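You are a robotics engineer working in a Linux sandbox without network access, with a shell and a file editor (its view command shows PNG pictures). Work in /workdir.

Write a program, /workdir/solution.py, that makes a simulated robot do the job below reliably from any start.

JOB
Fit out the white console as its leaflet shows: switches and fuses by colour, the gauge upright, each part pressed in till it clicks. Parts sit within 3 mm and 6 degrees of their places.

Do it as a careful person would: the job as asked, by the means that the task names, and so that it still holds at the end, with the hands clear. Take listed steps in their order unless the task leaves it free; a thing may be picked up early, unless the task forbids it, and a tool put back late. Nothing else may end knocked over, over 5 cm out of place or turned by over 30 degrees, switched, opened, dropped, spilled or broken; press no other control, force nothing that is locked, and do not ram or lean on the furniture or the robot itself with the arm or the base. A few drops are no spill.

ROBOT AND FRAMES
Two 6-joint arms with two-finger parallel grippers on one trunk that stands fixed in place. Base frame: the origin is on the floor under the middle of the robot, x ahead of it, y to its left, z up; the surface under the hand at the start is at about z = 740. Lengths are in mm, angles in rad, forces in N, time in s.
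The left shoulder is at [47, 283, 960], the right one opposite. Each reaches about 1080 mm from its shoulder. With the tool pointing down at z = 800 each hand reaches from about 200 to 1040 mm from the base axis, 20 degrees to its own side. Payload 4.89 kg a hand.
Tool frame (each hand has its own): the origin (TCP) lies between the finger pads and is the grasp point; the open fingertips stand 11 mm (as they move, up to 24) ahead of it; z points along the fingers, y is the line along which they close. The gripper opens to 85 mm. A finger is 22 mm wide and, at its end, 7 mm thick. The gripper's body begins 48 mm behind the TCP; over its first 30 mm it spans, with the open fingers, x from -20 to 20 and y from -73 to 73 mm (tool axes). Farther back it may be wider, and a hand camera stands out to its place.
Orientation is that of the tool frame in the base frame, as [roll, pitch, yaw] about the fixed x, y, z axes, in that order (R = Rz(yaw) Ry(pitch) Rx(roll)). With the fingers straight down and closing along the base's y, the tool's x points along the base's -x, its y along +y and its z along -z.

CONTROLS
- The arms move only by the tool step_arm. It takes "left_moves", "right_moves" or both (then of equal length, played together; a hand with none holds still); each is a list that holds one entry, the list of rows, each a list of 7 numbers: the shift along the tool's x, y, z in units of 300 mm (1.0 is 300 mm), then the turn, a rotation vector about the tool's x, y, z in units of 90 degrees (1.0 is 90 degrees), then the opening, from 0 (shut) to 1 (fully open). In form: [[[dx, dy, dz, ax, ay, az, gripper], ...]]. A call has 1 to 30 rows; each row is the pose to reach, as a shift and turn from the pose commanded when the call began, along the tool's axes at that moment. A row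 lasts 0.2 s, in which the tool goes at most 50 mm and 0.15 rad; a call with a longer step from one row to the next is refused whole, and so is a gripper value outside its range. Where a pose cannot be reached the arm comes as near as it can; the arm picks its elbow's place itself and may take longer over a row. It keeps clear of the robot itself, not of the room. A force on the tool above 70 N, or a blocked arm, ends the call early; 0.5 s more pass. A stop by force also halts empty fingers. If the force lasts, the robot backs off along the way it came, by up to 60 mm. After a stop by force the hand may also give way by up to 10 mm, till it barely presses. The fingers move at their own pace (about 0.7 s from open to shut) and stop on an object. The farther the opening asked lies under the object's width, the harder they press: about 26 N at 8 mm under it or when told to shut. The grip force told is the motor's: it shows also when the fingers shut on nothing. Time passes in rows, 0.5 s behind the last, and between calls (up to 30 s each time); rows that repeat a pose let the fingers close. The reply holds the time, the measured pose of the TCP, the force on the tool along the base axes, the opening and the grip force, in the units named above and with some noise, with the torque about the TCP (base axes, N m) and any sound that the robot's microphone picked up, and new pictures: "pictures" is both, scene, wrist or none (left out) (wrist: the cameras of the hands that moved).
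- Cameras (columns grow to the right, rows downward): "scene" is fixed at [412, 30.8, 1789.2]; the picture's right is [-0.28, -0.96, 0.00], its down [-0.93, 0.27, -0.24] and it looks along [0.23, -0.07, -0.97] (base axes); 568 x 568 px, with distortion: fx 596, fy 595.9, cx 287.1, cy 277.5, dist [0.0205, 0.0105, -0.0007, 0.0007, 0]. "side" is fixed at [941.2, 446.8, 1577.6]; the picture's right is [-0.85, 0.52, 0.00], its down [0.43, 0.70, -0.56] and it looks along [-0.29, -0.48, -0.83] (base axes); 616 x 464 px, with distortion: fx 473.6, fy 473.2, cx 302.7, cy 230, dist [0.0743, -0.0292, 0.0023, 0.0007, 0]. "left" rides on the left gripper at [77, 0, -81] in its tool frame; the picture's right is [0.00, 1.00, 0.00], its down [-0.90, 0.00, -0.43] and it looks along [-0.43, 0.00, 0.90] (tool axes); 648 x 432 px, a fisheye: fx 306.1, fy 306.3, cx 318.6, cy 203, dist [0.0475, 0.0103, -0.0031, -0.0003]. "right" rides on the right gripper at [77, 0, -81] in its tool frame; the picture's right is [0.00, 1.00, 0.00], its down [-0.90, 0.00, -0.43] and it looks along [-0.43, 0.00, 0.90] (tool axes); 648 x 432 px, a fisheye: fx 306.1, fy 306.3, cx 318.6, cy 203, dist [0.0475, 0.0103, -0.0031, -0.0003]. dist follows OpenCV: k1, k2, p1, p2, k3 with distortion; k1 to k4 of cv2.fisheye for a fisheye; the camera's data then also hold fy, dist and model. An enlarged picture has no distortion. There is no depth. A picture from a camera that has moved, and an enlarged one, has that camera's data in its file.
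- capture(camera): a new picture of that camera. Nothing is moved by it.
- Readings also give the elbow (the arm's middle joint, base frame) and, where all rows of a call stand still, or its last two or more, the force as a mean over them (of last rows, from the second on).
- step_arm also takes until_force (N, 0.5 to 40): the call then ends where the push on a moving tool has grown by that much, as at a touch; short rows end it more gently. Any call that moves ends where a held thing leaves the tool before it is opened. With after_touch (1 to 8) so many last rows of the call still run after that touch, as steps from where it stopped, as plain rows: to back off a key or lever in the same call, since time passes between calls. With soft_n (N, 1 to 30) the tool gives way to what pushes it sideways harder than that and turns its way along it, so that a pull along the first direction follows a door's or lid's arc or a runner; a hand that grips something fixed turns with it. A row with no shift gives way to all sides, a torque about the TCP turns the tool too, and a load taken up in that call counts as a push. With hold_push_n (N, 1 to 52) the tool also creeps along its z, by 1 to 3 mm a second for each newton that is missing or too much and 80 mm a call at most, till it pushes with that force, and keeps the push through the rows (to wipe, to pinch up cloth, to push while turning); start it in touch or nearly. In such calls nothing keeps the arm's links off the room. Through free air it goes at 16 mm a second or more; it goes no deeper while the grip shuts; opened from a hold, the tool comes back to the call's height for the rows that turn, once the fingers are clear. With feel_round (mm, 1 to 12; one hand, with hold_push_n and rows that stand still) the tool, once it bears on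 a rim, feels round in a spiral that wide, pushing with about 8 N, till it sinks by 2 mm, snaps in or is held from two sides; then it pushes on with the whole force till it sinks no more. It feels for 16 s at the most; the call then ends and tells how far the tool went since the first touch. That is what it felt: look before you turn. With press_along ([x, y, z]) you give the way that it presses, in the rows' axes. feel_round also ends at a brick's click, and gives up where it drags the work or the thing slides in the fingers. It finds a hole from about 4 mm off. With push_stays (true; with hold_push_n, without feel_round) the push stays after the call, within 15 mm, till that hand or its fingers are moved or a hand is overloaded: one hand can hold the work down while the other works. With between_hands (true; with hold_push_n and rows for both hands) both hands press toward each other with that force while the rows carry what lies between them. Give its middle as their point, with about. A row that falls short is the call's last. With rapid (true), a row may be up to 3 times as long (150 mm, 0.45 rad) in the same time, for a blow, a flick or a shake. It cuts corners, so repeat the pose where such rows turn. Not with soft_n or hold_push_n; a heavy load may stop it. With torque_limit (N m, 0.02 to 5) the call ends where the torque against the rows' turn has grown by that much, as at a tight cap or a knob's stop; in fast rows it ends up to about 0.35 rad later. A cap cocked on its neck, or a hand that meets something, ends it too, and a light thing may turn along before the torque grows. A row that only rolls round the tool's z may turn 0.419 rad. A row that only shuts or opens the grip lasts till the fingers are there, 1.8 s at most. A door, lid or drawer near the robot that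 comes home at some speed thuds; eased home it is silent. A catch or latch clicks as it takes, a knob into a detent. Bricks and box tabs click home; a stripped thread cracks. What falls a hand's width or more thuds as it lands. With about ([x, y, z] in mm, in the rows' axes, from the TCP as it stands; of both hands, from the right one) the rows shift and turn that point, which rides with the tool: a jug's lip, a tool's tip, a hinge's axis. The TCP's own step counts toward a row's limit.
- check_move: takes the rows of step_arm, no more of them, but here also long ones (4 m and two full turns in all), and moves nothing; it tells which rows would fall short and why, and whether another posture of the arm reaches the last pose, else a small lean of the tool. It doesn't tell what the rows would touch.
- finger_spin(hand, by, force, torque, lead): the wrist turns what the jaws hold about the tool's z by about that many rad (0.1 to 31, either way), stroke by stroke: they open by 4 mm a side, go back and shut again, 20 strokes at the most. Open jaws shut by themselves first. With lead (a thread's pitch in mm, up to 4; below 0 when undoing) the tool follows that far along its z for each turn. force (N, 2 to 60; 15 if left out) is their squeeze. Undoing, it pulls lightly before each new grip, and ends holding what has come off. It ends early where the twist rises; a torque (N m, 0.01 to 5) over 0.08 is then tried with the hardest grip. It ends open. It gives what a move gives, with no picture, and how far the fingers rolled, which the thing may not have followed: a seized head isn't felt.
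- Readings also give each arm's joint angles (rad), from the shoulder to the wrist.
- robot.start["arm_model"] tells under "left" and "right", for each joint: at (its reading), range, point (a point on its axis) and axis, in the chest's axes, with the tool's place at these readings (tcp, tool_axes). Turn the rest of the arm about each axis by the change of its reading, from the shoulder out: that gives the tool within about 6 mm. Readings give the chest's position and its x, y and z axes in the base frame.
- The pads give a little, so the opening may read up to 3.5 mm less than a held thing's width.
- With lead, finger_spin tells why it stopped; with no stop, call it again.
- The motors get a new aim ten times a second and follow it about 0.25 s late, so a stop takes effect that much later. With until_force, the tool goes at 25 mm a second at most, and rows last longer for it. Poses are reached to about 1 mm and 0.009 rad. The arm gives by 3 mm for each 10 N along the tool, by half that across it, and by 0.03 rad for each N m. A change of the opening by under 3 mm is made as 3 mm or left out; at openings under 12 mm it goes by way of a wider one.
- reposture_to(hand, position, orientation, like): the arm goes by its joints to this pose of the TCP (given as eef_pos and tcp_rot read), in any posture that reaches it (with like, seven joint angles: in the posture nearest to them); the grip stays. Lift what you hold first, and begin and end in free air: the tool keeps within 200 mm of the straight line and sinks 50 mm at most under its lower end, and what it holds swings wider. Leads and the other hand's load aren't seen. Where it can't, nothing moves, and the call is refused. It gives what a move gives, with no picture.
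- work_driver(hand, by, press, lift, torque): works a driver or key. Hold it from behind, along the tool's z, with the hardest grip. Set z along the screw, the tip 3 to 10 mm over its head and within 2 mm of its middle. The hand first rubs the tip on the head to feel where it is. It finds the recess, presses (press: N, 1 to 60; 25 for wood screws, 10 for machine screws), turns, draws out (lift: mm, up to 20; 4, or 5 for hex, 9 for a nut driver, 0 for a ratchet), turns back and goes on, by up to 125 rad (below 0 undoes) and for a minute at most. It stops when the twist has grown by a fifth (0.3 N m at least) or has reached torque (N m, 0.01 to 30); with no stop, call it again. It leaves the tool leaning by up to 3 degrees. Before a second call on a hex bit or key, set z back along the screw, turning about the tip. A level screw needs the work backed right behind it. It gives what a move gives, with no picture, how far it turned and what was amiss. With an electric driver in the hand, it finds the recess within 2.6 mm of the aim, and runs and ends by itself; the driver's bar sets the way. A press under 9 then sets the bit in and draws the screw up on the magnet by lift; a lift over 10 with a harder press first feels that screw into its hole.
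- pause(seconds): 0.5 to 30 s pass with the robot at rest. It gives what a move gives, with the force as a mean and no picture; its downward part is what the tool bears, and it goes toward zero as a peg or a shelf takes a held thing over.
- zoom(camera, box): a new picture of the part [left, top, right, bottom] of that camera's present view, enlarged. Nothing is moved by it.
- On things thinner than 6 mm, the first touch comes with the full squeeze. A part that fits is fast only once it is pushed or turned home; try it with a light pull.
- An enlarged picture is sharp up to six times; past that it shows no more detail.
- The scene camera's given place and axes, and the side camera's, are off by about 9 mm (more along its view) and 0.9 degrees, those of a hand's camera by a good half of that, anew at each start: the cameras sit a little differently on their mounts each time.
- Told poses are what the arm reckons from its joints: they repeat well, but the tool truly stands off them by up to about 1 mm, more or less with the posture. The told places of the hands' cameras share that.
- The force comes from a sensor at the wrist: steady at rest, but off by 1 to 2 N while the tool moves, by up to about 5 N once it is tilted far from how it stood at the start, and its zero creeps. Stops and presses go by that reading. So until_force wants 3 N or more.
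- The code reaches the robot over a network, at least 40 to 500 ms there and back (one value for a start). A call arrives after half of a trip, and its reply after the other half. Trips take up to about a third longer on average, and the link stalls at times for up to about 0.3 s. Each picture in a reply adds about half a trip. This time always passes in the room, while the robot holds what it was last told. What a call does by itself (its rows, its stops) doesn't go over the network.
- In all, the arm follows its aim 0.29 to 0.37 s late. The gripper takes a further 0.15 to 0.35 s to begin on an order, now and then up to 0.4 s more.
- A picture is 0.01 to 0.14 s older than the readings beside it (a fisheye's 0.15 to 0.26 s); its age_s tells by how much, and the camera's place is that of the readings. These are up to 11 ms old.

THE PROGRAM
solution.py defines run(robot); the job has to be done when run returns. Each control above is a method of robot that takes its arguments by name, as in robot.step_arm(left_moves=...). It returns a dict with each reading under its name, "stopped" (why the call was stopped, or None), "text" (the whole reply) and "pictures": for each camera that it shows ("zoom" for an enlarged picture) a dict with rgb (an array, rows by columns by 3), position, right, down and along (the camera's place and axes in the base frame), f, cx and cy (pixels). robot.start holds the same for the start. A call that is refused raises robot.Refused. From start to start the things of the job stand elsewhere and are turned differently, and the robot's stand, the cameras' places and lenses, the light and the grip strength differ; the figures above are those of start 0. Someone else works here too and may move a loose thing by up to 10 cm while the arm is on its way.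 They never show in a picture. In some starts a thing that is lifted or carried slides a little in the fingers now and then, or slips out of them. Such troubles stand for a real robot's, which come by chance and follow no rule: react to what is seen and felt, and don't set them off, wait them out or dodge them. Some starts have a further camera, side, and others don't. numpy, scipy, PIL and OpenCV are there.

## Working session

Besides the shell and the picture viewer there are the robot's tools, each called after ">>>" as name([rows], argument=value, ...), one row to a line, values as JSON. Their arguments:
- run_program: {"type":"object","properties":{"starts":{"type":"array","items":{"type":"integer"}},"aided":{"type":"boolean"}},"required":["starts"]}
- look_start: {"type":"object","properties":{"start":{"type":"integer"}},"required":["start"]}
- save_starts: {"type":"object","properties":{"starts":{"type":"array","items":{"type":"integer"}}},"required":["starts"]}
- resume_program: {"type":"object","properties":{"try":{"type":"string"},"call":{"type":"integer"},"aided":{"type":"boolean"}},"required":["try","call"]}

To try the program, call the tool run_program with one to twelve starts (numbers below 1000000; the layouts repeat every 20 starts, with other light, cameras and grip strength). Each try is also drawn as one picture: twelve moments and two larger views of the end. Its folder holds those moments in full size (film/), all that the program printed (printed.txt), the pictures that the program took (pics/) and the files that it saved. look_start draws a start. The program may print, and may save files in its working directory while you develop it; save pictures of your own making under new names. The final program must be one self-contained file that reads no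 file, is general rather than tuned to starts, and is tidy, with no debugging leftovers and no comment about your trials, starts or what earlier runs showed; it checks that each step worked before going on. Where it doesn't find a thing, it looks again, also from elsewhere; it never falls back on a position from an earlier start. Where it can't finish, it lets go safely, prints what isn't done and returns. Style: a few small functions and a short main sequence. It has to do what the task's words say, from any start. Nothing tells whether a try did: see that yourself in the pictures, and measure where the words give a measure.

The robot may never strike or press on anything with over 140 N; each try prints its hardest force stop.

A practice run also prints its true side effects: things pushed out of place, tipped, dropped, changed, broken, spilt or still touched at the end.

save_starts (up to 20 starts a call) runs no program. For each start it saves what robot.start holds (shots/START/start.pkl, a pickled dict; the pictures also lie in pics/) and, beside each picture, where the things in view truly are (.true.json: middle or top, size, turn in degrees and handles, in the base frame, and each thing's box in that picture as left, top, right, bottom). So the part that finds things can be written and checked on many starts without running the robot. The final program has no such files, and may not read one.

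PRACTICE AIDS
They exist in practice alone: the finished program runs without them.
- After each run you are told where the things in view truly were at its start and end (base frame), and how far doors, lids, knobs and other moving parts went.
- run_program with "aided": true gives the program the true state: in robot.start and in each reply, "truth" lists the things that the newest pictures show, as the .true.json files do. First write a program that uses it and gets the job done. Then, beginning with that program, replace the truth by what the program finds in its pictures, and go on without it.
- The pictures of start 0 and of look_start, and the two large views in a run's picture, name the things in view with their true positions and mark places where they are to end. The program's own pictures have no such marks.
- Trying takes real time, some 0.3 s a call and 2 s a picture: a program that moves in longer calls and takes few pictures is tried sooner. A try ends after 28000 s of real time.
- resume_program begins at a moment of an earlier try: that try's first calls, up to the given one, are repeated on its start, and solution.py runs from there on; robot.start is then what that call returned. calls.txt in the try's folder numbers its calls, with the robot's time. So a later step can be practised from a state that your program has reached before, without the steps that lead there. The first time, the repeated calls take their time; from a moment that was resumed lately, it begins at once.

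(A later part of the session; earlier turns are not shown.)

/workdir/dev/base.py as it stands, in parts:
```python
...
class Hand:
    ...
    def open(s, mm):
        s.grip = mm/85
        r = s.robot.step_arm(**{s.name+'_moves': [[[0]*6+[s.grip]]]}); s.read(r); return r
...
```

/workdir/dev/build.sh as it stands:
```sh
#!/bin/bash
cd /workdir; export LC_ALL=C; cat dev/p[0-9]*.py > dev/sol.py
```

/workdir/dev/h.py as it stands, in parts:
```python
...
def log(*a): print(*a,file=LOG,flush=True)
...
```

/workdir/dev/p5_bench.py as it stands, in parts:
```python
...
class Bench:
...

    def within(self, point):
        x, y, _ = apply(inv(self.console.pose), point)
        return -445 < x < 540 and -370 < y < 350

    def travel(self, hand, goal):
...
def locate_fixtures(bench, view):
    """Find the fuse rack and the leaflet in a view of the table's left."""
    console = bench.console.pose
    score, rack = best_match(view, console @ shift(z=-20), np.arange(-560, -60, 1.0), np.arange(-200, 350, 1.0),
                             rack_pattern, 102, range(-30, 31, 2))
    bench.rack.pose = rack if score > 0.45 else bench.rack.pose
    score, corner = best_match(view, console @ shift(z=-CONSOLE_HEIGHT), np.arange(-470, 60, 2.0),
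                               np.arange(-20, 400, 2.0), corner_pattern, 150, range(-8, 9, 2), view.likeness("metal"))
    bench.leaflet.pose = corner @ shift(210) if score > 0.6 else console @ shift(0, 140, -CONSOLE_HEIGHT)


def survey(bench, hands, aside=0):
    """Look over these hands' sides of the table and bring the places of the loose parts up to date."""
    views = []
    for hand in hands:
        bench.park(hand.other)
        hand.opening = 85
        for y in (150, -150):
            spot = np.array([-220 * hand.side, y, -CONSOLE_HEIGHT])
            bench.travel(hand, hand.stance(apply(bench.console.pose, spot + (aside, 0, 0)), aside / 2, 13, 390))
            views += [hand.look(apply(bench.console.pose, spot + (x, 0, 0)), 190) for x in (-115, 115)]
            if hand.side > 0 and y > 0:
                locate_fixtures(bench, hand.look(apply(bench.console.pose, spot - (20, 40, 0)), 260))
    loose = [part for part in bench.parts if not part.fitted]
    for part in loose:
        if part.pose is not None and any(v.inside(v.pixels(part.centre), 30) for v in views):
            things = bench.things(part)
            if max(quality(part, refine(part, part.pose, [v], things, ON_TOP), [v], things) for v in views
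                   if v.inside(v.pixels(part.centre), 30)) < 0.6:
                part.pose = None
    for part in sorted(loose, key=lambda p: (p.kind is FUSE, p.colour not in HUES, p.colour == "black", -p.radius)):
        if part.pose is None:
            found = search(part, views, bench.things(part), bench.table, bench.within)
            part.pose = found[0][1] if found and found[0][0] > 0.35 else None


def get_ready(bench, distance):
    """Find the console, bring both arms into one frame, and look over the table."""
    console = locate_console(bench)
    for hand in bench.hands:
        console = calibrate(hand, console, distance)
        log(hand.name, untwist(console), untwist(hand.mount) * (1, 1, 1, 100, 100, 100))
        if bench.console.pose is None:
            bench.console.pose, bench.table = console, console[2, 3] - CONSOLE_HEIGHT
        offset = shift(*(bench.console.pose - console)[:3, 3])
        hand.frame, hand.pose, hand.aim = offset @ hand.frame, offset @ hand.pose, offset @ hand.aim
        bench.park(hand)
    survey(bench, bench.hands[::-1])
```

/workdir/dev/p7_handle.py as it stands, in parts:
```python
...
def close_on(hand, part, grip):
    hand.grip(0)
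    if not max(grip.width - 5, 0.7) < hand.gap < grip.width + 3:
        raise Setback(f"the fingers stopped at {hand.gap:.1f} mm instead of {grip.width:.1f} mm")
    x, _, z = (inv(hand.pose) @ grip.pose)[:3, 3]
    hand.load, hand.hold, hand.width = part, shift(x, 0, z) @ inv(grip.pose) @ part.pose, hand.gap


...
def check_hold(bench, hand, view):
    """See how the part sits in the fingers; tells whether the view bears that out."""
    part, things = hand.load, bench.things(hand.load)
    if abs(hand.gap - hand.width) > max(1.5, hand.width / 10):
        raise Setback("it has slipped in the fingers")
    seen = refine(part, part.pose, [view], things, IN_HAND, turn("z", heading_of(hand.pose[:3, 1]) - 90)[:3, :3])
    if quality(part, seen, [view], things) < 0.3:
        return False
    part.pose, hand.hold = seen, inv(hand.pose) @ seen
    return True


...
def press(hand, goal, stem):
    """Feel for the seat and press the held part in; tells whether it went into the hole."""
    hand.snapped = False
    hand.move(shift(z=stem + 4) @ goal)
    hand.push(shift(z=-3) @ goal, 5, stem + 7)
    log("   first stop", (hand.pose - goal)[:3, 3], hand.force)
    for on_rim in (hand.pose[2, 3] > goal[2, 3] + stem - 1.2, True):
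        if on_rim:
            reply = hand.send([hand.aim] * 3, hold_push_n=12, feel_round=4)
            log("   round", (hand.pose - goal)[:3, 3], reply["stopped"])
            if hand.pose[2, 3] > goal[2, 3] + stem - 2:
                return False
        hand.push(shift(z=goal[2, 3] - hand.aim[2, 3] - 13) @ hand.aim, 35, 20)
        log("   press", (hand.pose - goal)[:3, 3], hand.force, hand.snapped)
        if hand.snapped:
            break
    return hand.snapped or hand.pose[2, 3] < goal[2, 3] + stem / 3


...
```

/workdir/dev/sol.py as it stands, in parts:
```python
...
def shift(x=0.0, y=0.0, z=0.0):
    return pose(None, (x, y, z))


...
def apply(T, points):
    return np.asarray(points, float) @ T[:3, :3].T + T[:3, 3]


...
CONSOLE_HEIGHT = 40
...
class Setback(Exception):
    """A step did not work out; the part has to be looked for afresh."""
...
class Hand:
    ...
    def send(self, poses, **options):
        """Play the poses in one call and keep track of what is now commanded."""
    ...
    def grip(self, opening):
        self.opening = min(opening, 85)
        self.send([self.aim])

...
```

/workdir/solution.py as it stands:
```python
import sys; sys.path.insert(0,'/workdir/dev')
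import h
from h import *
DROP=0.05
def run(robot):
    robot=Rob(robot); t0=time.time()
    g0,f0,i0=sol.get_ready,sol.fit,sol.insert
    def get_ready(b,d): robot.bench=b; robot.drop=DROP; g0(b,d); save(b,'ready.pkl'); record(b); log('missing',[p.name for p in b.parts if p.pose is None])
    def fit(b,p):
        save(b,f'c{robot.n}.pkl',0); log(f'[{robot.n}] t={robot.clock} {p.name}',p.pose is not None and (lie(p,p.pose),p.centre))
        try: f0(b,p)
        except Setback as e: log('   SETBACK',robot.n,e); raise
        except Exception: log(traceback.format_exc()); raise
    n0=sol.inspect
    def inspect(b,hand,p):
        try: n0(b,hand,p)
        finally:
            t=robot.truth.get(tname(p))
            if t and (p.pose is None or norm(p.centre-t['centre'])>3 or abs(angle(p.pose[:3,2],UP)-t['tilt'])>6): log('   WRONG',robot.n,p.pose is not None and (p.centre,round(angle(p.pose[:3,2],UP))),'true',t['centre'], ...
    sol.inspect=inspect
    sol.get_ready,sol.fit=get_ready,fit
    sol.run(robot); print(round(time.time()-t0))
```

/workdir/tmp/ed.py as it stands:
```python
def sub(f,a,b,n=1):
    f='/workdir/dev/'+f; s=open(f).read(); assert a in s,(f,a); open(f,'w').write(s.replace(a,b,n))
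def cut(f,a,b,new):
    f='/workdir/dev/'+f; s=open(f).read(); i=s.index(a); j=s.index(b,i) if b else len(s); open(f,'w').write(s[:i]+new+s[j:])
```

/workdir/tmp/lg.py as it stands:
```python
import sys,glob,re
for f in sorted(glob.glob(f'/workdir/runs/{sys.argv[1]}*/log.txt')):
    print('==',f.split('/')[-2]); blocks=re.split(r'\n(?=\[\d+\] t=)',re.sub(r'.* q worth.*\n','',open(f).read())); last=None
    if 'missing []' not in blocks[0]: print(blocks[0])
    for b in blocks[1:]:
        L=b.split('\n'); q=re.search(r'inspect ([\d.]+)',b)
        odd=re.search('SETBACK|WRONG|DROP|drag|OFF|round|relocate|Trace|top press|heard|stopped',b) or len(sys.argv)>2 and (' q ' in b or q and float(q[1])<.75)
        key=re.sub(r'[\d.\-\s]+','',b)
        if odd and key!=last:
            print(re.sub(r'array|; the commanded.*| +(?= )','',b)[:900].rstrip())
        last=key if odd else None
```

View /workdir/tmp/v.png

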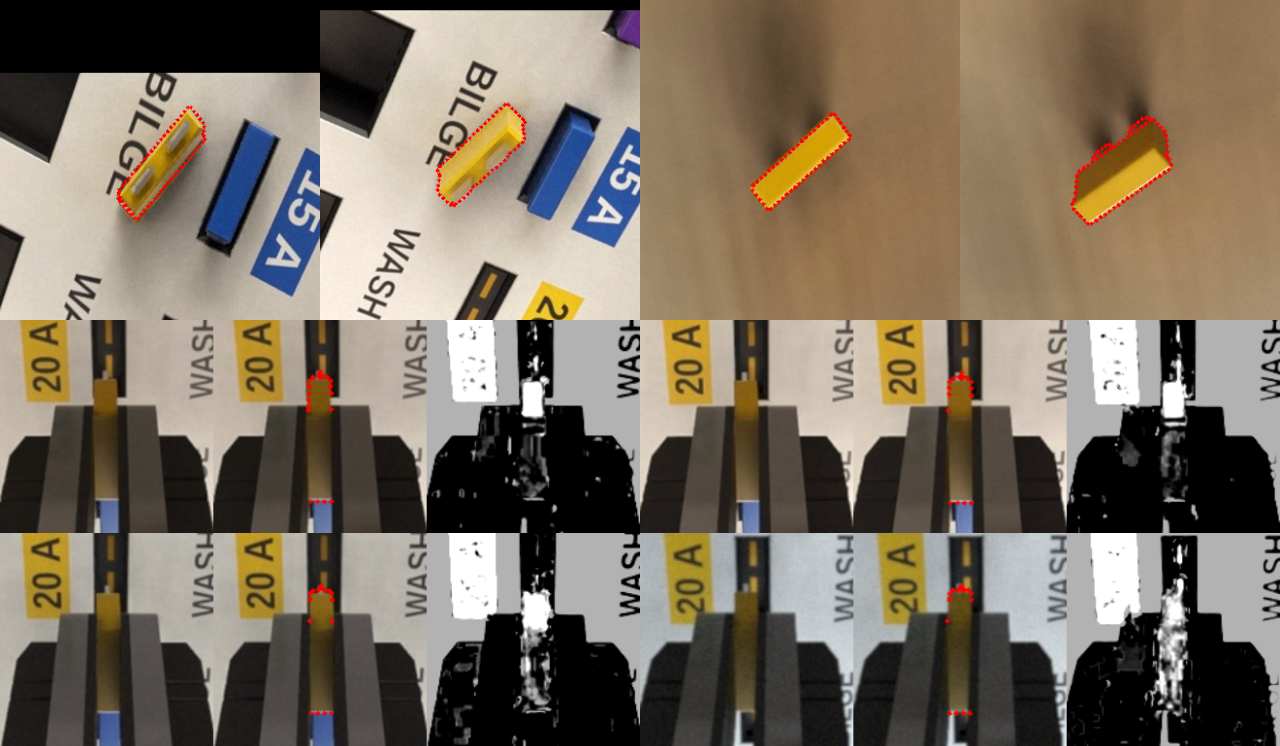

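```bash
cd /workdir/tmp && cat > e.py <<'E'
from ed import *
sub('p7_handle.py','max(grip.width - 5, 0.7)','max(grip.width - 5, grip.width / 2)')
sub('p7_handle.py','things) < 0.3:','things) < 0.2:')
E
python e.py && ../dev/build.sh; for s in 53 56 57 59; do python lg.py 019_start$s | grep -v "^ first stop\|^ press.*True\|^ inspect 0.[89]\|OFF" | cut -c1-130; done
```

```text
== 019_start53
[50] t=118.9 red fuse ('lying', ([797.01, 281.39, 741.75]))
 relocate lying left 19.0 6.0 [ 0. -0. -1.]
[224] t=555.0 green rocker ('upright', ([686.95, 200.73, 756.7 ]))
 DROP green rocker [647.4, 113.7, 840.6]
 SETBACK 235 it has slipped out of the fingers
[240] t=592.4 green rocker ('upright', ([647.35, 113.67, 796.83]))
 inspect 0.12 2
 WRONG 244 False true [636.0, 183.0, 765.0] 137 -92.0
 SETBACK 244 it is not where it was seen
[249] t=610.2 green rocker False
 inspect 0.79 2
 relocate upset left 23.9 -0.1 [ 0.41 -0.02 -0.91]
[286] t=688.0 green rocker ('upset', ([ 480.17, -176.42, 763.18]))
 relocate upset right 23.8 5.8 [-0. 0.21 -0.98]
[383] t=935.8 yellow rocker ('lying', ([515.25, 176.58, 751.52]))
 inspect 0.0 2
 WRONG 387 False true [597.0, 193.0, 752.0] 84 15.0
 SETBACK 387 it is not where it was seen
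== 019_start56
[47] t=95.7 red fuse ('lying', ([817.43, 452.31, 742.15]))
 relocate lying left 19.0 6.2 [ 0. -0. -1.]
[63] t=155.0 red fuse ('lying', ([479.64, 3.18, 741.96]))
 DROP red fuse [573.1, 73.2, 832.9]
 SETBACK 86 it has slipped out of the fingers
[90] t=205.4 red fuse ('upset', ([572.42, 84.89, 756.09]))
 DROP red fuse [630.3, 128.1, 833.3]
 SETBACK 114 it has slipped out of the fingers
[119] t=262.9 red fuse ('upright', ([630. , 134.28, 790.65]))
 inspect 0.09 2
 WRONG 124 False true [537.0, 95.0, 742.0] 87 21.0
 SETBACK 124 it is not where it was seen
[194] t=415.0 yellow fuse ('lying', ([824.45, 366.81, 742.15]))
 [212] q hand_over yellow fuse 0.93 [ 0.18 1.04 -0.69 -0.02 0. 0.01]
 DROP yellow fuse [561.2, 19.5, 833.4]
 SETBACK 219 it has slipped out of the fingers
[285] t=591.1 red fuse False
 [323] 676.1 stopped in row 3 (right hand): it sank and bears again, or is held from two sides
 round [-0.74 2.16 2.9 ] stopped in row 3 (right hand): it sank and bears again, or is held from two sides
[472] t=990.3 orange horn button ('upright', ([ 781.53, -100.87, 757.5 ]))
 DROP orange horn button [737.9, 44.5, 839.1]
 SETBACK 482 it has slipped out of the fingers
[486] t=1017.7 orange horn button ('upright', ([737.02, 44.26, 797.73]))
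 inspect 0.1 2
 WRONG 490 False true [780.0, -212.0, 757.0] 0 -3.0
 SETBACK 490 it is not where it was seen
[495] t=1034.8 orange horn button False
 [521] 1072.2 stopped in row 4 (right hand): the held thing left the tool
 SETBACK 521 it has slipped out of the fingers
[525] t=1079.4 orange horn button ('upright', ([ 777.02, -192.21, 757.56]))
 drag upright right [ 0. 0. -1.] [-45. 0. 0.]
== 019_start57
[124] t=283.2 yellow fuse ('lying', ([742.46, 315.57, 741.05]))
 relocate lying left 19.1 5.4 [-0.21 0. -0.98]
[412] t=926.0 red key ('lying', ([ 503.51, -341.62, 747.31]))
 DROP red key [520.3, -4.9, 861.6]
 SETBACK 434 it has slipped out of the fingers
== 019_start59
[76] t=206.0 purple fuse ('lying', ([746.13, 257.67, 742.15]))
 drag lying left [-0. -0. -1.] [38.97 22.5 0. ]
[88] t=239.8 purple fuse ('lying', ([784.32, 280.17, 742.15]))
 relocate lying left 19.0 6.2 [ 0. -0. -1.]
 SETBACK 97 the fingers stopped at 0.0 mm instead of 19.0 mm
[101] t=268.9 purple fuse ('lying', ([786.62, 271.45, 742.15]))
 inspect 0.0 2
 WRONG 105 False true [853.0, 336.0, 742.0] 87 -149.0
 SETBACK 105 it is not where it was seen
[110] t=287.6 purple fuse False
 relocate lying left 19.0 5.9 [ 0. -0. -1.]
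[243] t=614.5 green rocker ('lying', ([628.63, 275.63, 751.92]))
 [260] q hand_over green rocker 0.98 [ 0.94 0.74 0.32 0. -0.01 -0. ]
[274] t=697.4 white rocker ('lying', ([444.11, 209.36, 751.92]))
 [286] 732.3 stopped in row 11 (left hand): the held thing left the tool
 SETBACK 286 it has slipped out of the fingers
[290] t=741.4 white rocker ('lying', ([448.04, 173.87, 753.17]))
 DROP white rocker [504.3, 78.0, 843.4]
 SETBACK 312 it has slipped out of the fingers
[317] t=808.1 white rocker ('upset', ([503.88, 88.52, 762.39]))
 inspect 0.0 2
 WRONG 321 False true [408.0, 110.0, 757.0] 180 126.0
 SETBACK 321 it is not where it was seen
[326] t=826.1 white rocker False
 relocate upset left 42.0 5.8 [ 0.24 -0.33 -0.91]
[347] t=879.9 red rocker ('lying', ([648.8 , 350.74, 751.92]))
 [358] q check_hold red rocker 0.92 [ 1.55 0.01 -1.71 -0. 0.05 0. ]
[413] t=1058.5 yellow rocker ('lying', ([500.4 , 417.26, 751.92]))
 DROP yellow rocker [430.2, 198.9, 821.2]
 SETBACK 425 it has slipped out of the fingers
[429] t=1100.2 yellow rocker ('lying', ([427.4 , 184.54, 757.66]))
 inspect 0.0 2
 WRONG 433 False true [478.0, 345.0, 752.0] 84 133.0
 SETBACK 433 it is not where it was seen
[437] t=1116.1 yellow rocker False
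 DROP yellow rocker [378.2, 38.6, 827.8]
 SETBACK 457 it has slipped out of the fingers
[461] t=1172.5 yellow rocker ('lying', ([381.52, 22.85, 761.12]))
 relocate lying right 34.0 7.0 [ 0. 0. -1.]
[553] t=1409.3 black outlet ('upright', ([ 543.06, -184.6 , 756.05]))
 [563] q check_hold black outlet 0.95 [-0.09 0.03 1.25 0. -0.01 0. ]
[601] t=1523.8 red key ('lying', ([ 405.71, -181.83, 748.41]))
 [623] 1580.5 stopped in row 4 (left hand): the held thing left the tool
 SETBACK 623 it has slipped out of the fingers
[627] t=1589.2 red key ('lying', ([446.63, 28.81, 754.49]))
```

```bash
cd /workdir/tmp && cat > e.py <<'E'
from ed import *
sub('p5_bench.py','''    def within(self, point):
        x, y, _ = apply(inv(self.console.pose), point)
        return -445 < x < 540 and -370 < y < 350
''','''    def within(self, point, margin=90):
        """Whether the point lies in this workplace, or no more than the margin outside."""
        x, y, _ = apply(inv(self.console.pose), point)
        return abs(x - 45) < 490 + margin and abs(y + 10) < 360 + margin
''')
sub('p5_bench.py','bench.table, bench.within)','bench.table, lambda p: bench.within(p, abs(aside)))')
sub('p5_bench.py','''    bench.rack.pose = rack if score > 0.45 else bench.rack.pose
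''','''    if score > 0.45:
        bench.rack.pose = rack
''')
sub('p5_bench.py','''    bench.leaflet.pose = corner @ shift(210) if score > 0.6 else console @ shift(0, 140, -CONSOLE_HEIGHT)
''','''    if score > 0.6:
        bench.leaflet.pose = corner @ shift(210)
''')
sub('p5_bench.py','''    survey(bench, bench.hands[::-1])
''','''    survey(bench, bench.hands[::-1])
    for aside in (-60, 60):
        if bench.rack.pose is None or bench.leaflet.pose is None:
            survey(bench, bench.hands[:1], aside)
    if bench.leaflet.pose is None:
        raise Setback("the leaflet is not to be seen")
''')
sub('p7_handle.py','''            reply = hand.send([hand.aim] * 3, hold_push_n=12, feel_round=4)
            log("   round", (hand.pose - goal)[:3, 3], reply["stopped"])''','''            hand.send([hand.aim] * 3, hold_push_n=12, feel_round=4)
            log("   round", (hand.pose - goal)[:3, 3])''')
E
python e.py && cd .. && cat > dev/release.sh <<'E'
#!/bin/bash
cd /workdir; dev/build.sh; export LC_ALL=C
cat dev/p[0-8]*.py | grep -v '^ *log(' > dev/final.py
python -m py_compile dev/final.py && cp dev/final.py solution.py; wc -l solution.py; grep -n 'log(\|open(\|pickle\|truth' solution.py
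E
chmod +x dev/release.sh; dev/release.sh; python -m pyflakes solution.py 2>&1 | head; awk 'length>125' solution.py | wc -l; grep -n "^# ----" -A2 solution.py | head -40
```

```text
1539 solution.py
python3.13: No module named pyflakes
5
17:# ---------------------------------------------------------------- geometry
18-
19-def pose(rotation=None, place=(0, 0, 0)):
--
150:# ---------------------------------------------------------------- the console and its parts
151-
152-@dataclass
--
293:# ---------------------------------------------------------------- pictures
294-
295-# The shades of each colour: the middle of the hue, how far it may be off, and the saturation that is enough.
--
470:# ---------------------------------------------------------------- finding the parts
471-
472-# How far a pose may be off: along x, y and z, and about them.
--
700:# ---------------------------------------------------------------- the hands
701-
702-class Setback(Exception):
--
877:# ---------------------------------------------------------------- the bench
878-
879-class Heights:
--
1065:# ---------------------------------------------------------------- planning grips
1066-
1067-@dataclass
--
1206:# ---------------------------------------------------------------- handling the parts
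1207-
1208-def inspect(bench, hand, part):
--
1420:# ---------------------------------------------------------------- the job
1421-
1422-ROUNDS, GOES = 3, 4
```

>>> run_program(starts=[60,61,63,66,72,74,75,78])

```text
start 60: the program ran to its end; ended at 1095 s after 473 calls; force stops 0; side effects: none; picture: runs/020_start60/film.png
truly, at the start (base frame, mm): green rocker switch middle [745.0, 123.0, 757.0], turned -64.0 degrees; white rocker switch middle [553.0, 119.0, 752.0], turned -56.0 degrees; red rocker switch middle [704.0, 188.0, 757.0], turned -77.0 degrees; blue rocker switch middle [630.0, 218.0, 757.0], turned -99.0 degrees; yellow rocker switch middle [700.0, 278.0, 752.0], turned 160.0 degrees; red fuse middle [900.0, 235.0, 742.0], turned 70.0 degrees; purple fuse middle [887.0, 88.0, 742.0], turned 180.0 degrees; blue fuse middle [789.0, 216.0, 748.0], turned 76.0 degrees; yellow fuse middle [761.0, 292.0, 742.0], turned -159.0 degrees; green fuse middle [854.0, 198.0, 742.0], turned -97.0 degrees; volt gauge middle [870.0, -290.0, 755.0], turned 113.0 degrees; black power outlet middle [575.0, -270.0, 756.0], turned 51.0 degrees; blue dust cap middle [588.0, -170.0, 750.0], turned -175.0 degrees; orange horn button middle [558.0, -19.0, 757.0], turned 128.0 degrees; grey battery switch middle [794.0, -454.0, 763.0], turned 57.0 degrees; red battery key middle [594.0, -433.0, 748.0], turned -50.0 degrees
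truly, at the end (base frame, mm): green rocker switch middle [684.0, 34.0, 777.0], turned -90.0 degrees; white rocker switch middle [684.0, -3.0, 777.0], turned -90.0 degrees; red rocker switch middle [684.0, -40.0, 777.0], turned -90.0 degrees; blue rocker switch middle [684.0, -77.0, 777.0], turned 90.0 degrees; yellow rocker switch middle [684.0, -114.0, 777.0], turned -90.0 degrees; red fuse middle [739.0, 34.0, 778.0], turned 90.0 degrees; purple fuse middle [739.0, -3.0, 778.0], turned 90.0 degrees; blue fuse middle [739.0, -41.0, 778.0], turned 90.0 degrees; yellow fuse middle [739.0, -78.0, 778.0], turned 90.0 degrees; green fuse middle [739.0, -115.0, 778.0], turned 90.0 degrees; volt gauge middle [787.0, 24.0, 776.0], turned -90.0 degrees; black power outlet middle [787.0, -41.0, 776.0], turned 66.0 degrees; blue dust cap middle [787.0, -41.0, 794.0], turned -172.0 degrees; orange horn button middle [787.0, -106.0, 778.0], turned 111.0 degrees; grey battery switch middle [723.0, -167.0, 782.0], turned 89.0 degrees; red battery key middle [723.0, -167.0, 810.0], turned 90.0 degrees
All parts are fitted.

start 61: the program ran to its end; ended at 1189 s after 544 calls; force stops 0; side effects: none; picture: runs/020_start61/film.png
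truly, at the start (base frame, mm): green rocker switch middle [595.0, 156.0, 752.0], turned 172.0 degrees; white rocker switch middle [402.0, 8.0, 752.0], turned -77.0 degrees; red rocker switch middle [544.0, 284.0, 752.0], turned -147.0 degrees; blue rocker switch middle [426.0, 80.0, 752.0], turned -11.0 degrees; yellow rocker switch middle [389.0, 214.0, 752.0], turned 146.0 degrees; red fuse middle [613.0, 272.0, 742.0], turned -100.0 degrees; purple fuse middle [756.0, 175.0, 742.0], turned -147.0 degrees; blue fuse middle [764.0, 250.0, 742.0], turned -180.0 degrees; yellow fuse middle [796.0, 331.0, 742.0], turned 94.0 degrees; green fuse middle [676.0, 220.0, 745.0], turned 135.0 degrees; volt gauge middle [767.0, -274.0, 755.0], turned -13.0 degrees; black power outlet middle [388.0, -287.0, 756.0], turned -96.0 degrees; blue dust cap middle [449.0, -278.0, 750.0], turned -52.0 degrees; orange horn button middle [394.0, -72.0, 757.0], turned 1.0 degrees; grey battery switch middle [783.0, -357.0, 763.0], turned -57.0 degrees; red battery key middle [528.0, -213.0, 748.0], turned 147.0 degrees
truly, at the end (base frame, mm): green rocker switch middle [584.0, 84.0, 777.0], turned 90.0 degrees; white rocker switch middle [584.0, 47.0, 777.0], turned 90.0 degrees; red rocker switch middle [584.0, 10.0, 777.0], turned -90.0 degrees; blue rocker switch middle [584.0, -27.0, 777.0], turned -90.0 degrees; yellow rocker switch middle [584.0, -64.0, 777.0], turned -90.0 degrees; red fuse middle [639.0, 84.0, 779.0], turned 90.0 degrees; purple fuse middle [639.0, 47.0, 779.0], turned 90.0 degrees; blue fuse middle [639.0, 10.0, 779.0], turned 90.0 degrees; yellow fuse middle [639.0, -27.0, 779.0], turned 90.0 degrees; green fuse middle [639.0, -64.0, 779.0], turned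 90.0 degrees; volt gauge middle [687.0, 75.0, 776.0], turned -90.0 degrees; black power outlet middle [687.0, 10.0, 776.0], turned -60.0 degrees; blue dust cap middle [687.0, 10.0, 794.0], turned -23.0 degrees; orange horn button middle [687.0, -55.0, 778.0], turned -19.0 degrees; grey battery switch middle [623.0, -117.0, 782.0], turned -30.0 degrees; red battery key middle [623.0, -117.0, 810.0], turned 90.0 degrees
purple fuse: the fingers stopped at 0.0 mm instead of 19.0 mm
All parts are fitted.

start 63: the program ran to its end; ended at 1337 s after 519 calls; force stops 0; side effects: none; picture: runs/020_start63/film.png
truly, at the start (base frame, mm): green rocker switch middle [634.0, 318.0, 752.0], turned 154.0 degrees; white rocker switch middle [428.0, 205.0, 752.0], turned 89.0 degrees; red rocker switch middle [631.0, 415.0, 752.0], turned -134.0 degrees; blue rocker switch middle [464.0, 400.0, 752.0], turned 94.0 degrees; yellow rocker switch middle [551.0, 367.0, 752.0], turned 178.0 degrees; red fuse middle [793.0, 405.0, 742.0], turned -100.0 degrees; purple fuse middle [797.0, 210.0, 742.0], turned -132.0 degrees; blue fuse middle [703.0, 449.0, 762.0], turned -93.0 degrees; yellow fuse middle [682.0, 502.0, 747.0], turned -133.0 degrees; green fuse middle [769.0, 302.0, 742.0], turned 8.0 degrees; volt gauge middle [755.0, -121.0, 755.0], turned -73.0 degrees; black power outlet middle [674.0, -157.0, 756.0], turned -146.0 degrees; blue dust cap middle [442.0, 29.0, 750.0], turned 21.0 degrees; orange horn button middle [431.0, -105.0, 757.0], turned -8.0 degrees; grey battery switch middle [805.0, -213.0, 763.0], turned -77.0 degrees; red battery key middle [485.0, -170.0, 748.0], turned -77.0 degrees
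truly, at the end (base frame, mm): green rocker switch middle [583.0, 234.0, 777.0], turned -90.0 degrees; white rocker switch middle [583.0, 197.0, 777.0], turned -90.0 degrees; red rocker switch middle [583.0, 160.0, 777.0], turned -90.0 degrees; blue rocker switch middle [583.0, 123.0, 777.0], turned -90.0 degrees; yellow rocker switch middle [583.0, 86.0, 777.0], turned -90.0 degrees; red fuse middle [639.0, 234.0, 779.0], turned 90.0 degrees; purple fuse middle [638.0, 197.0, 779.0], turned 90.0 degrees; blue fuse middle [638.0, 160.0, 779.0], turned 90.0 degrees; yellow fuse middle [638.0, 123.0, 779.0], turned 90.0 degrees; green fuse middle [638.0, 87.0, 779.0], turned 90.0 degrees; volt gauge middle [686.0, 225.0, 776.0], turned -90.0 degrees; black power outlet middle [686.0, 160.0, 776.0], turned -124.0 degrees; blue dust cap middle [686.0, 160.0, 794.0], turned 36.0 degrees; orange horn button middle [686.0, 95.0, 778.0], turned -11.0 degrees; grey battery switch middle [622.0, 33.0, 782.0], turned -60.0 degrees; red battery key middle [622.0, 33.0, 810.0], turned 90.0 degrees
white rocker: it is not where it was seen
All parts are fitted.

start 66: the program ran to its end; ended at 1299 s after 497 calls; force stops 0; side effects: none; picture: runs/020_start66/film.png
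truly, at the start (base frame, mm): green rocker switch middle [650.0, 163.0, 752.0], turned 33.0 degrees; white rocker switch middle [442.0, 132.0, 752.0], turned 153.0 degrees; red rocker switch middle [604.0, 261.0, 752.0], turned 149.0 degrees; blue rocker switch middle [576.0, 194.0, 757.0], turned -112.0 degrees; yellow rocker switch middle [503.0, 315.0, 752.0], turned -39.0 degrees; red fuse middle [748.0, 363.0, 742.0], turned 30.0 degrees; purple fuse middle [792.0, 115.0, 742.0], turned 68.0 degrees; blue fuse middle [728.0, 273.0, 742.0], turned 70.0 degrees; yellow fuse middle [841.0, 341.0, 742.0], turned 80.0 degrees; green fuse middle [774.0, 195.0, 742.0], turned -74.0 degrees; volt gauge middle [763.0, -214.0, 755.0], turned 15.0 degrees; black power outlet middle [429.0, -195.0, 756.0], turned 133.0 degrees; blue dust cap middle [776.0, -146.0, 750.0], turned 118.0 degrees; orange horn button middle [527.0, -280.0, 757.0], turned -88.0 degrees; grey battery switch middle [826.0, -285.0, 763.0], turned -27.0 degrees; red battery key middle [438.0, -53.0, 748.0], turned 39.0 degrees
truly, at the end (base frame, mm): green rocker switch middle [584.0, 84.0, 777.0], turned -90.0 degrees; white rocker switch middle [584.0, 47.0, 777.0], turned -90.0 degrees; red rocker switch middle [584.0, 10.0, 777.0], turned -90.0 degrees; blue rocker switch middle [584.0, -27.0, 777.0], turned 90.0 degrees; yellow rocker switch middle [584.0, -64.0, 777.0], turned -90.0 degrees; red fuse middle [639.0, 84.0, 779.0], turned 90.0 degrees; purple fuse middle [639.0, 47.0, 779.0], turned 90.0 degrees; blue fuse middle [639.0, 10.0, 779.0], turned -90.0 degrees; yellow fuse middle [639.0, -27.0, 779.0], turned 90.0 degrees; green fuse middle [639.0, -64.0, 779.0], turned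 90.0 degrees; volt gauge middle [687.0, 75.0, 776.0], turned -90.0 degrees; black power outlet middle [687.0, 10.0, 776.0], turned 139.0 degrees; blue dust cap middle [687.0, 10.0, 794.0], turned 145.0 degrees; orange horn button middle [687.0, -55.0, 778.0], turned -72.0 degrees; grey battery switch middle [623.0, -117.0, 782.0], turned -7.0 degrees; red battery key middle [623.0, -117.0, 810.0], turned 90.0 degrees
yellow rocker: it has slipped out of the fingers
All parts are fitted.

start 72: the program ran to its end; ended at 1289 s after 556 calls; force stops 0; side effects: none; picture: runs/020_start72/film.png
truly, at the start (base frame, mm): green rocker switch middle [688.0, 214.0, 757.0], turned -90.0 degrees; white rocker switch middle [496.0, 93.0, 752.0], turned 23.0 degrees; red rocker switch middle [639.0, 287.0, 752.0], turned 115.0 degrees; blue rocker switch middle [602.0, 202.0, 752.0], turned -92.0 degrees; yellow rocker switch middle [511.0, 250.0, 752.0], turned 58.0 degrees; red fuse middle [699.0, 316.0, 742.0], turned 150.0 degrees; purple fuse middle [823.0, 22.0, 742.0], turned 7.0 degrees; blue fuse middle [794.0, 248.0, 749.0], turned 108.0 degrees; yellow fuse middle [898.0, 257.0, 742.0], turned 74.0 degrees; green fuse middle [802.0, 204.0, 742.0], turned 17.0 degrees; volt gauge middle [819.0, -209.0, 755.0], turned 84.0 degrees; black power outlet middle [752.0, -400.0, 756.0], turned -67.0 degrees; blue dust cap middle [462.0, -82.0, 750.0], turned -129.0 degrees; orange horn button middle [497.0, -197.0, 757.0], turned 104.0 degrees; grey battery switch middle [811.0, -299.0, 763.0], turned -109.0 degrees; red battery key middle [526.0, -80.0, 748.0], turned -30.0 degrees
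truly, at the end (base frame, mm): green rocker switch middle [633.0, 84.0, 777.0], turned -90.0 degrees; white rocker switch middle [634.0, 47.0, 777.0], turned -90.0 degrees; red rocker switch middle [634.0, 10.0, 777.0], turned -90.0 degrees; blue rocker switch middle [634.0, -27.0, 777.0], turned -90.0 degrees; yellow rocker switch middle [634.0, -64.0, 777.0], turned -90.0 degrees; red fuse middle [688.0, 85.0, 779.0], turned 91.0 degrees; purple fuse middle [689.0, 48.0, 779.0], turned 91.0 degrees; blue fuse middle [689.0, 10.0, 779.0], turned -90.0 degrees; yellow fuse middle [689.0, -27.0, 779.0], turned 90.0 degrees; green fuse middle [689.0, -64.0, 779.0], turned -90.0 degrees; volt gauge middle [736.0, 75.0, 776.0], turned -90.0 degrees; black power outlet middle [737.0, 10.0, 776.0], turned -35.0 degrees; blue dust cap middle [737.0, 10.0, 794.0], turned -126.0 degrees; orange horn button middle [737.0, -55.0, 778.0], turned 114.0 degrees; grey battery switch middle [674.0, -117.0, 782.0], turned -92.0 degrees; red battery key middle [674.0, -117.0, 810.0], turned 90.0 degrees
blue fuse: it is not where it was seen
green rocker: the fingers stopped at 0.0 mm instead of 39.0 mm
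yellow rocker: it has slipped out of the fingers
yellow rocker: it is not where it was seen
All parts are fitted.

start 74: the program ran to its end; ended at 982 s after 466 calls; force stops 0; side effects: none; picture: runs/020_start74/film.png
truly, at the start (base frame, mm): green rocker switch middle [494.0, 164.0, 752.0], turned 66.0 degrees; white rocker switch middle [482.0, -21.0, 752.0], turned 81.0 degrees; red rocker switch middle [613.0, 213.0, 757.0], turned -51.0 degrees; blue rocker switch middle [445.0, 242.0, 752.0], turned -108.0 degrees; yellow rocker switch middle [499.0, 307.0, 752.0], turned -93.0 degrees; red fuse middle [660.0, 332.0, 745.0], turned -99.0 degrees; purple fuse middle [772.0, 117.0, 742.0], turned -56.0 degrees; blue fuse middle [691.0, 267.0, 762.0], turned -88.0 degrees; yellow fuse middle [689.0, 306.0, 762.0], turned -88.0 degrees; green fuse middle [766.0, 221.0, 742.0], turned 26.0 degrees; volt gauge middle [664.0, -233.0, 755.0], turned 89.0 degrees; black power outlet middle [492.0, -202.0, 756.0], turned 133.0 degrees; blue dust cap middle [546.0, -277.0, 750.0], turned -171.0 degrees; orange horn button middle [762.0, -77.0, 757.0], turned 121.0 degrees; grey battery switch middle [795.0, -387.0, 763.0], turned -44.0 degrees; red battery key middle [463.0, -283.0, 748.0], turned 75.0 degrees
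truly, at the end (base frame, mm): green rocker switch middle [584.0, 83.0, 777.0], turned -90.0 degrees; white rocker switch middle [584.0, 46.0, 777.0], turned -90.0 degrees; red rocker switch middle [584.0, 9.0, 777.0], turned -90.0 degrees; blue rocker switch middle [584.0, -28.0, 777.0], turned -90.0 degrees; yellow rocker switch middle [584.0, -65.0, 777.0], turned -90.0 degrees; red fuse middle [639.0, 83.0, 779.0], turned 90.0 degrees; purple fuse middle [639.0, 46.0, 779.0], turned 90.0 degrees; blue fuse middle [639.0, 9.0, 779.0], turned -90.0 degrees; yellow fuse middle [639.0, -27.0, 779.0], turned -90.0 degrees; green fuse middle [639.0, -64.0, 779.0], turned 90.0 degrees; volt gauge middle [687.0, 75.0, 776.0], turned -80.0 degrees; black power outlet middle [687.0, 10.0, 776.0], turned 158.0 degrees; blue dust cap middle [687.0, 10.0, 794.0], turned -139.0 degrees; orange horn button middle [687.0, -55.0, 778.0], turned 117.0 degrees; grey battery switch middle [623.0, -118.0, 782.0], turned -23.0 degrees; red battery key middle [623.0, -118.0, 810.0], turned 90.0 degrees
All parts are fitted.

start 75: the program ran to its end; ended at 1388 s after 601 calls; force stops 0; side effects: none; picture: runs/020_start75/film.png
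truly, at the start (base frame, mm): green rocker switch middle [744.0, 333.0, 752.0], turned 30.0 degrees; white rocker switch middle [554.0, 278.0, 752.0], turned 30.0 degrees; red rocker switch middle [610.0, 404.0, 752.0], turned -149.0 degrees; blue rocker switch middle [706.0, 431.0, 752.0], turned 65.0 degrees; yellow rocker switch middle [566.0, 492.0, 752.0], turned -12.0 degrees; red fuse middle [943.0, 383.0, 742.0], turned 79.0 degrees; purple fuse middle [827.0, 292.0, 742.0], turned -89.0 degrees; blue fuse middle [989.0, 377.0, 742.0], turned -110.0 degrees; yellow fuse middle [906.0, 460.0, 742.0], turned -48.0 degrees; green fuse middle [872.0, 346.0, 742.0], turned -111.0 degrees; volt gauge middle [684.0, -72.0, 755.0], turned -146.0 degrees; black power outlet middle [886.0, 38.0, 756.0], turned 150.0 degrees; blue dust cap middle [896.0, -132.0, 750.0], turned -6.0 degrees; orange horn button middle [590.0, 174.0, 757.0], turned -31.0 degrees; grey battery switch middle [824.0, -119.0, 763.0], turned -9.0 degrees; red battery key middle [751.0, -80.0, 748.0], turned 21.0 degrees
truly, at the end (base frame, mm): green rocker switch middle [683.0, 234.0, 777.0], turned -90.0 degrees; white rocker switch middle [684.0, 197.0, 777.0], turned -90.0 degrees; red rocker switch middle [684.0, 160.0, 777.0], turned -90.0 degrees; blue rocker switch middle [684.0, 123.0, 777.0], turned -90.0 degrees; yellow rocker switch middle [684.0, 86.0, 777.0], turned -90.0 degrees; red fuse middle [738.0, 234.0, 779.0], turned 90.0 degrees; purple fuse middle [739.0, 197.0, 779.0], turned 90.0 degrees; blue fuse middle [739.0, 160.0, 779.0], turned 90.0 degrees; yellow fuse middle [739.0, 124.0, 779.0], turned 90.0 degrees; green fuse middle [739.0, 86.0, 779.0], turned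 90.0 degrees; volt gauge middle [786.0, 226.0, 776.0], turned -90.0 degrees; black power outlet middle [787.0, 161.0, 776.0], turned 155.0 degrees; blue dust cap middle [787.0, 161.0, 794.0], turned 32.0 degrees; orange horn button middle [787.0, 96.0, 778.0], turned -33.0 degrees; grey battery switch middle [724.0, 33.0, 782.0], turned 8.0 degrees; red battery key middle [724.0, 33.0, 810.0], turned 90.0 degrees
red fuse: it is no longer where it was
red fuse: it is not where it was seen
All parts are fitted.

start 78: the program ran to its end; ended at 1161 s after 490 calls; force stops 0; side effects: none; picture: runs/020_start78/film.png
truly, at the start (base frame, mm): green rocker switch middle [734.0, 191.0, 752.0], turned 157.0 degrees; white rocker switch middle [581.0, 141.0, 752.0], turned 71.0 degrees; red rocker switch middle [733.0, 298.0, 752.0], turned -88.0 degrees; blue rocker switch middle [624.0, 214.0, 757.0], turned -72.0 degrees; yellow rocker switch middle [674.0, 303.0, 752.0], turned -95.0 degrees; red fuse middle [810.0, 295.0, 762.0], turned -90.0 degrees; purple fuse middle [847.0, 85.0, 749.0], turned 86.0 degrees; blue fuse middle [769.0, 256.0, 742.0], turned 96.0 degrees; yellow fuse middle [783.0, 312.0, 745.0], turned -89.0 degrees; green fuse middle [911.0, 210.0, 742.0], turned 26.0 degrees; volt gauge middle [809.0, -239.0, 755.0], turned -94.0 degrees; black power outlet middle [873.0, -348.0, 756.0], turned -16.0 degrees; blue dust cap middle [765.0, -389.0, 750.0], turned -95.0 degrees; orange horn button middle [724.0, -224.0, 757.0], turned -151.0 degrees; grey battery switch middle [790.0, -321.0, 763.0], turned 14.0 degrees; red battery key middle [594.0, -219.0, 748.0], turned -166.0 degrees
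truly, at the end (base frame, mm): green rocker switch middle [684.0, 84.0, 777.0], turned -90.0 degrees; white rocker switch middle [684.0, 47.0, 777.0], turned -90.0 degrees; red rocker switch middle [684.0, 10.0, 777.0], turned -90.0 degrees; blue rocker switch middle [684.0, -27.0, 777.0], turned -90.0 degrees; yellow rocker switch middle [684.0, -64.0, 777.0], turned -90.0 degrees; red fuse middle [739.0, 84.0, 779.0], turned 90.0 degrees; purple fuse middle [739.0, 47.0, 779.0], turned -90.0 degrees; blue fuse middle [739.0, 10.0, 779.0], turned 90.0 degrees; yellow fuse middle [739.0, -27.0, 779.0], turned 90.0 degrees; green fuse middle [739.0, -64.0, 779.0], turned 90.0 degrees; volt gauge middle [787.0, 75.0, 776.0], turned -90.0 degrees; black power outlet middle [787.0, 10.0, 776.0], turned 13.0 degrees; blue dust cap middle [787.0, 10.0, 794.0], turned -66.0 degrees; orange horn button middle [787.0, -55.0, 778.0], turned -134.0 degrees; grey battery switch middle [723.0, -117.0, 782.0], turned 29.0 degrees; red battery key middle [723.0, -117.0, 810.0], turned 90.0 degrees
All parts are fitted.
```

```bash
cd /workdir && ls && wc -l dev/*.py && ls runs | tail -20
```

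```text
dev
pics
runs
shots
solution.py
start0
tmp
   105 dev/base.py
    38 dev/e1.py
    46 dev/e2.py
    20 dev/e3.py
    30 dev/e4.py
  1539 dev/final.py
    73 dev/h.py
    14 dev/p0_head.py
   133 dev/p1_geo.py
   143 dev/p2_parts.py
   177 dev/p3_view.py
   230 dev/p3x_find.py
   177 dev/p4_hand.py
   189 dev/p5_bench.py
   141 dev/p6_plan.py
   219 dev/p7_handle.py
   124 dev/p8_main.py
     5 dev/p9_log.py
  1552 dev/sol.py
   491 dev/sol_old.py
    19 dev/t1.py
    22 dev/t2.py
  5487 total
017_start44
017_start45
017_start46
017_start47
017_start48
018_start48
019_start49
019_start50
019_start53
019_start56
019_start57
019_start59
020_start60
020_start61
020_start63
020_start66
020_start72
020_start74
020_start75
020_start78
```

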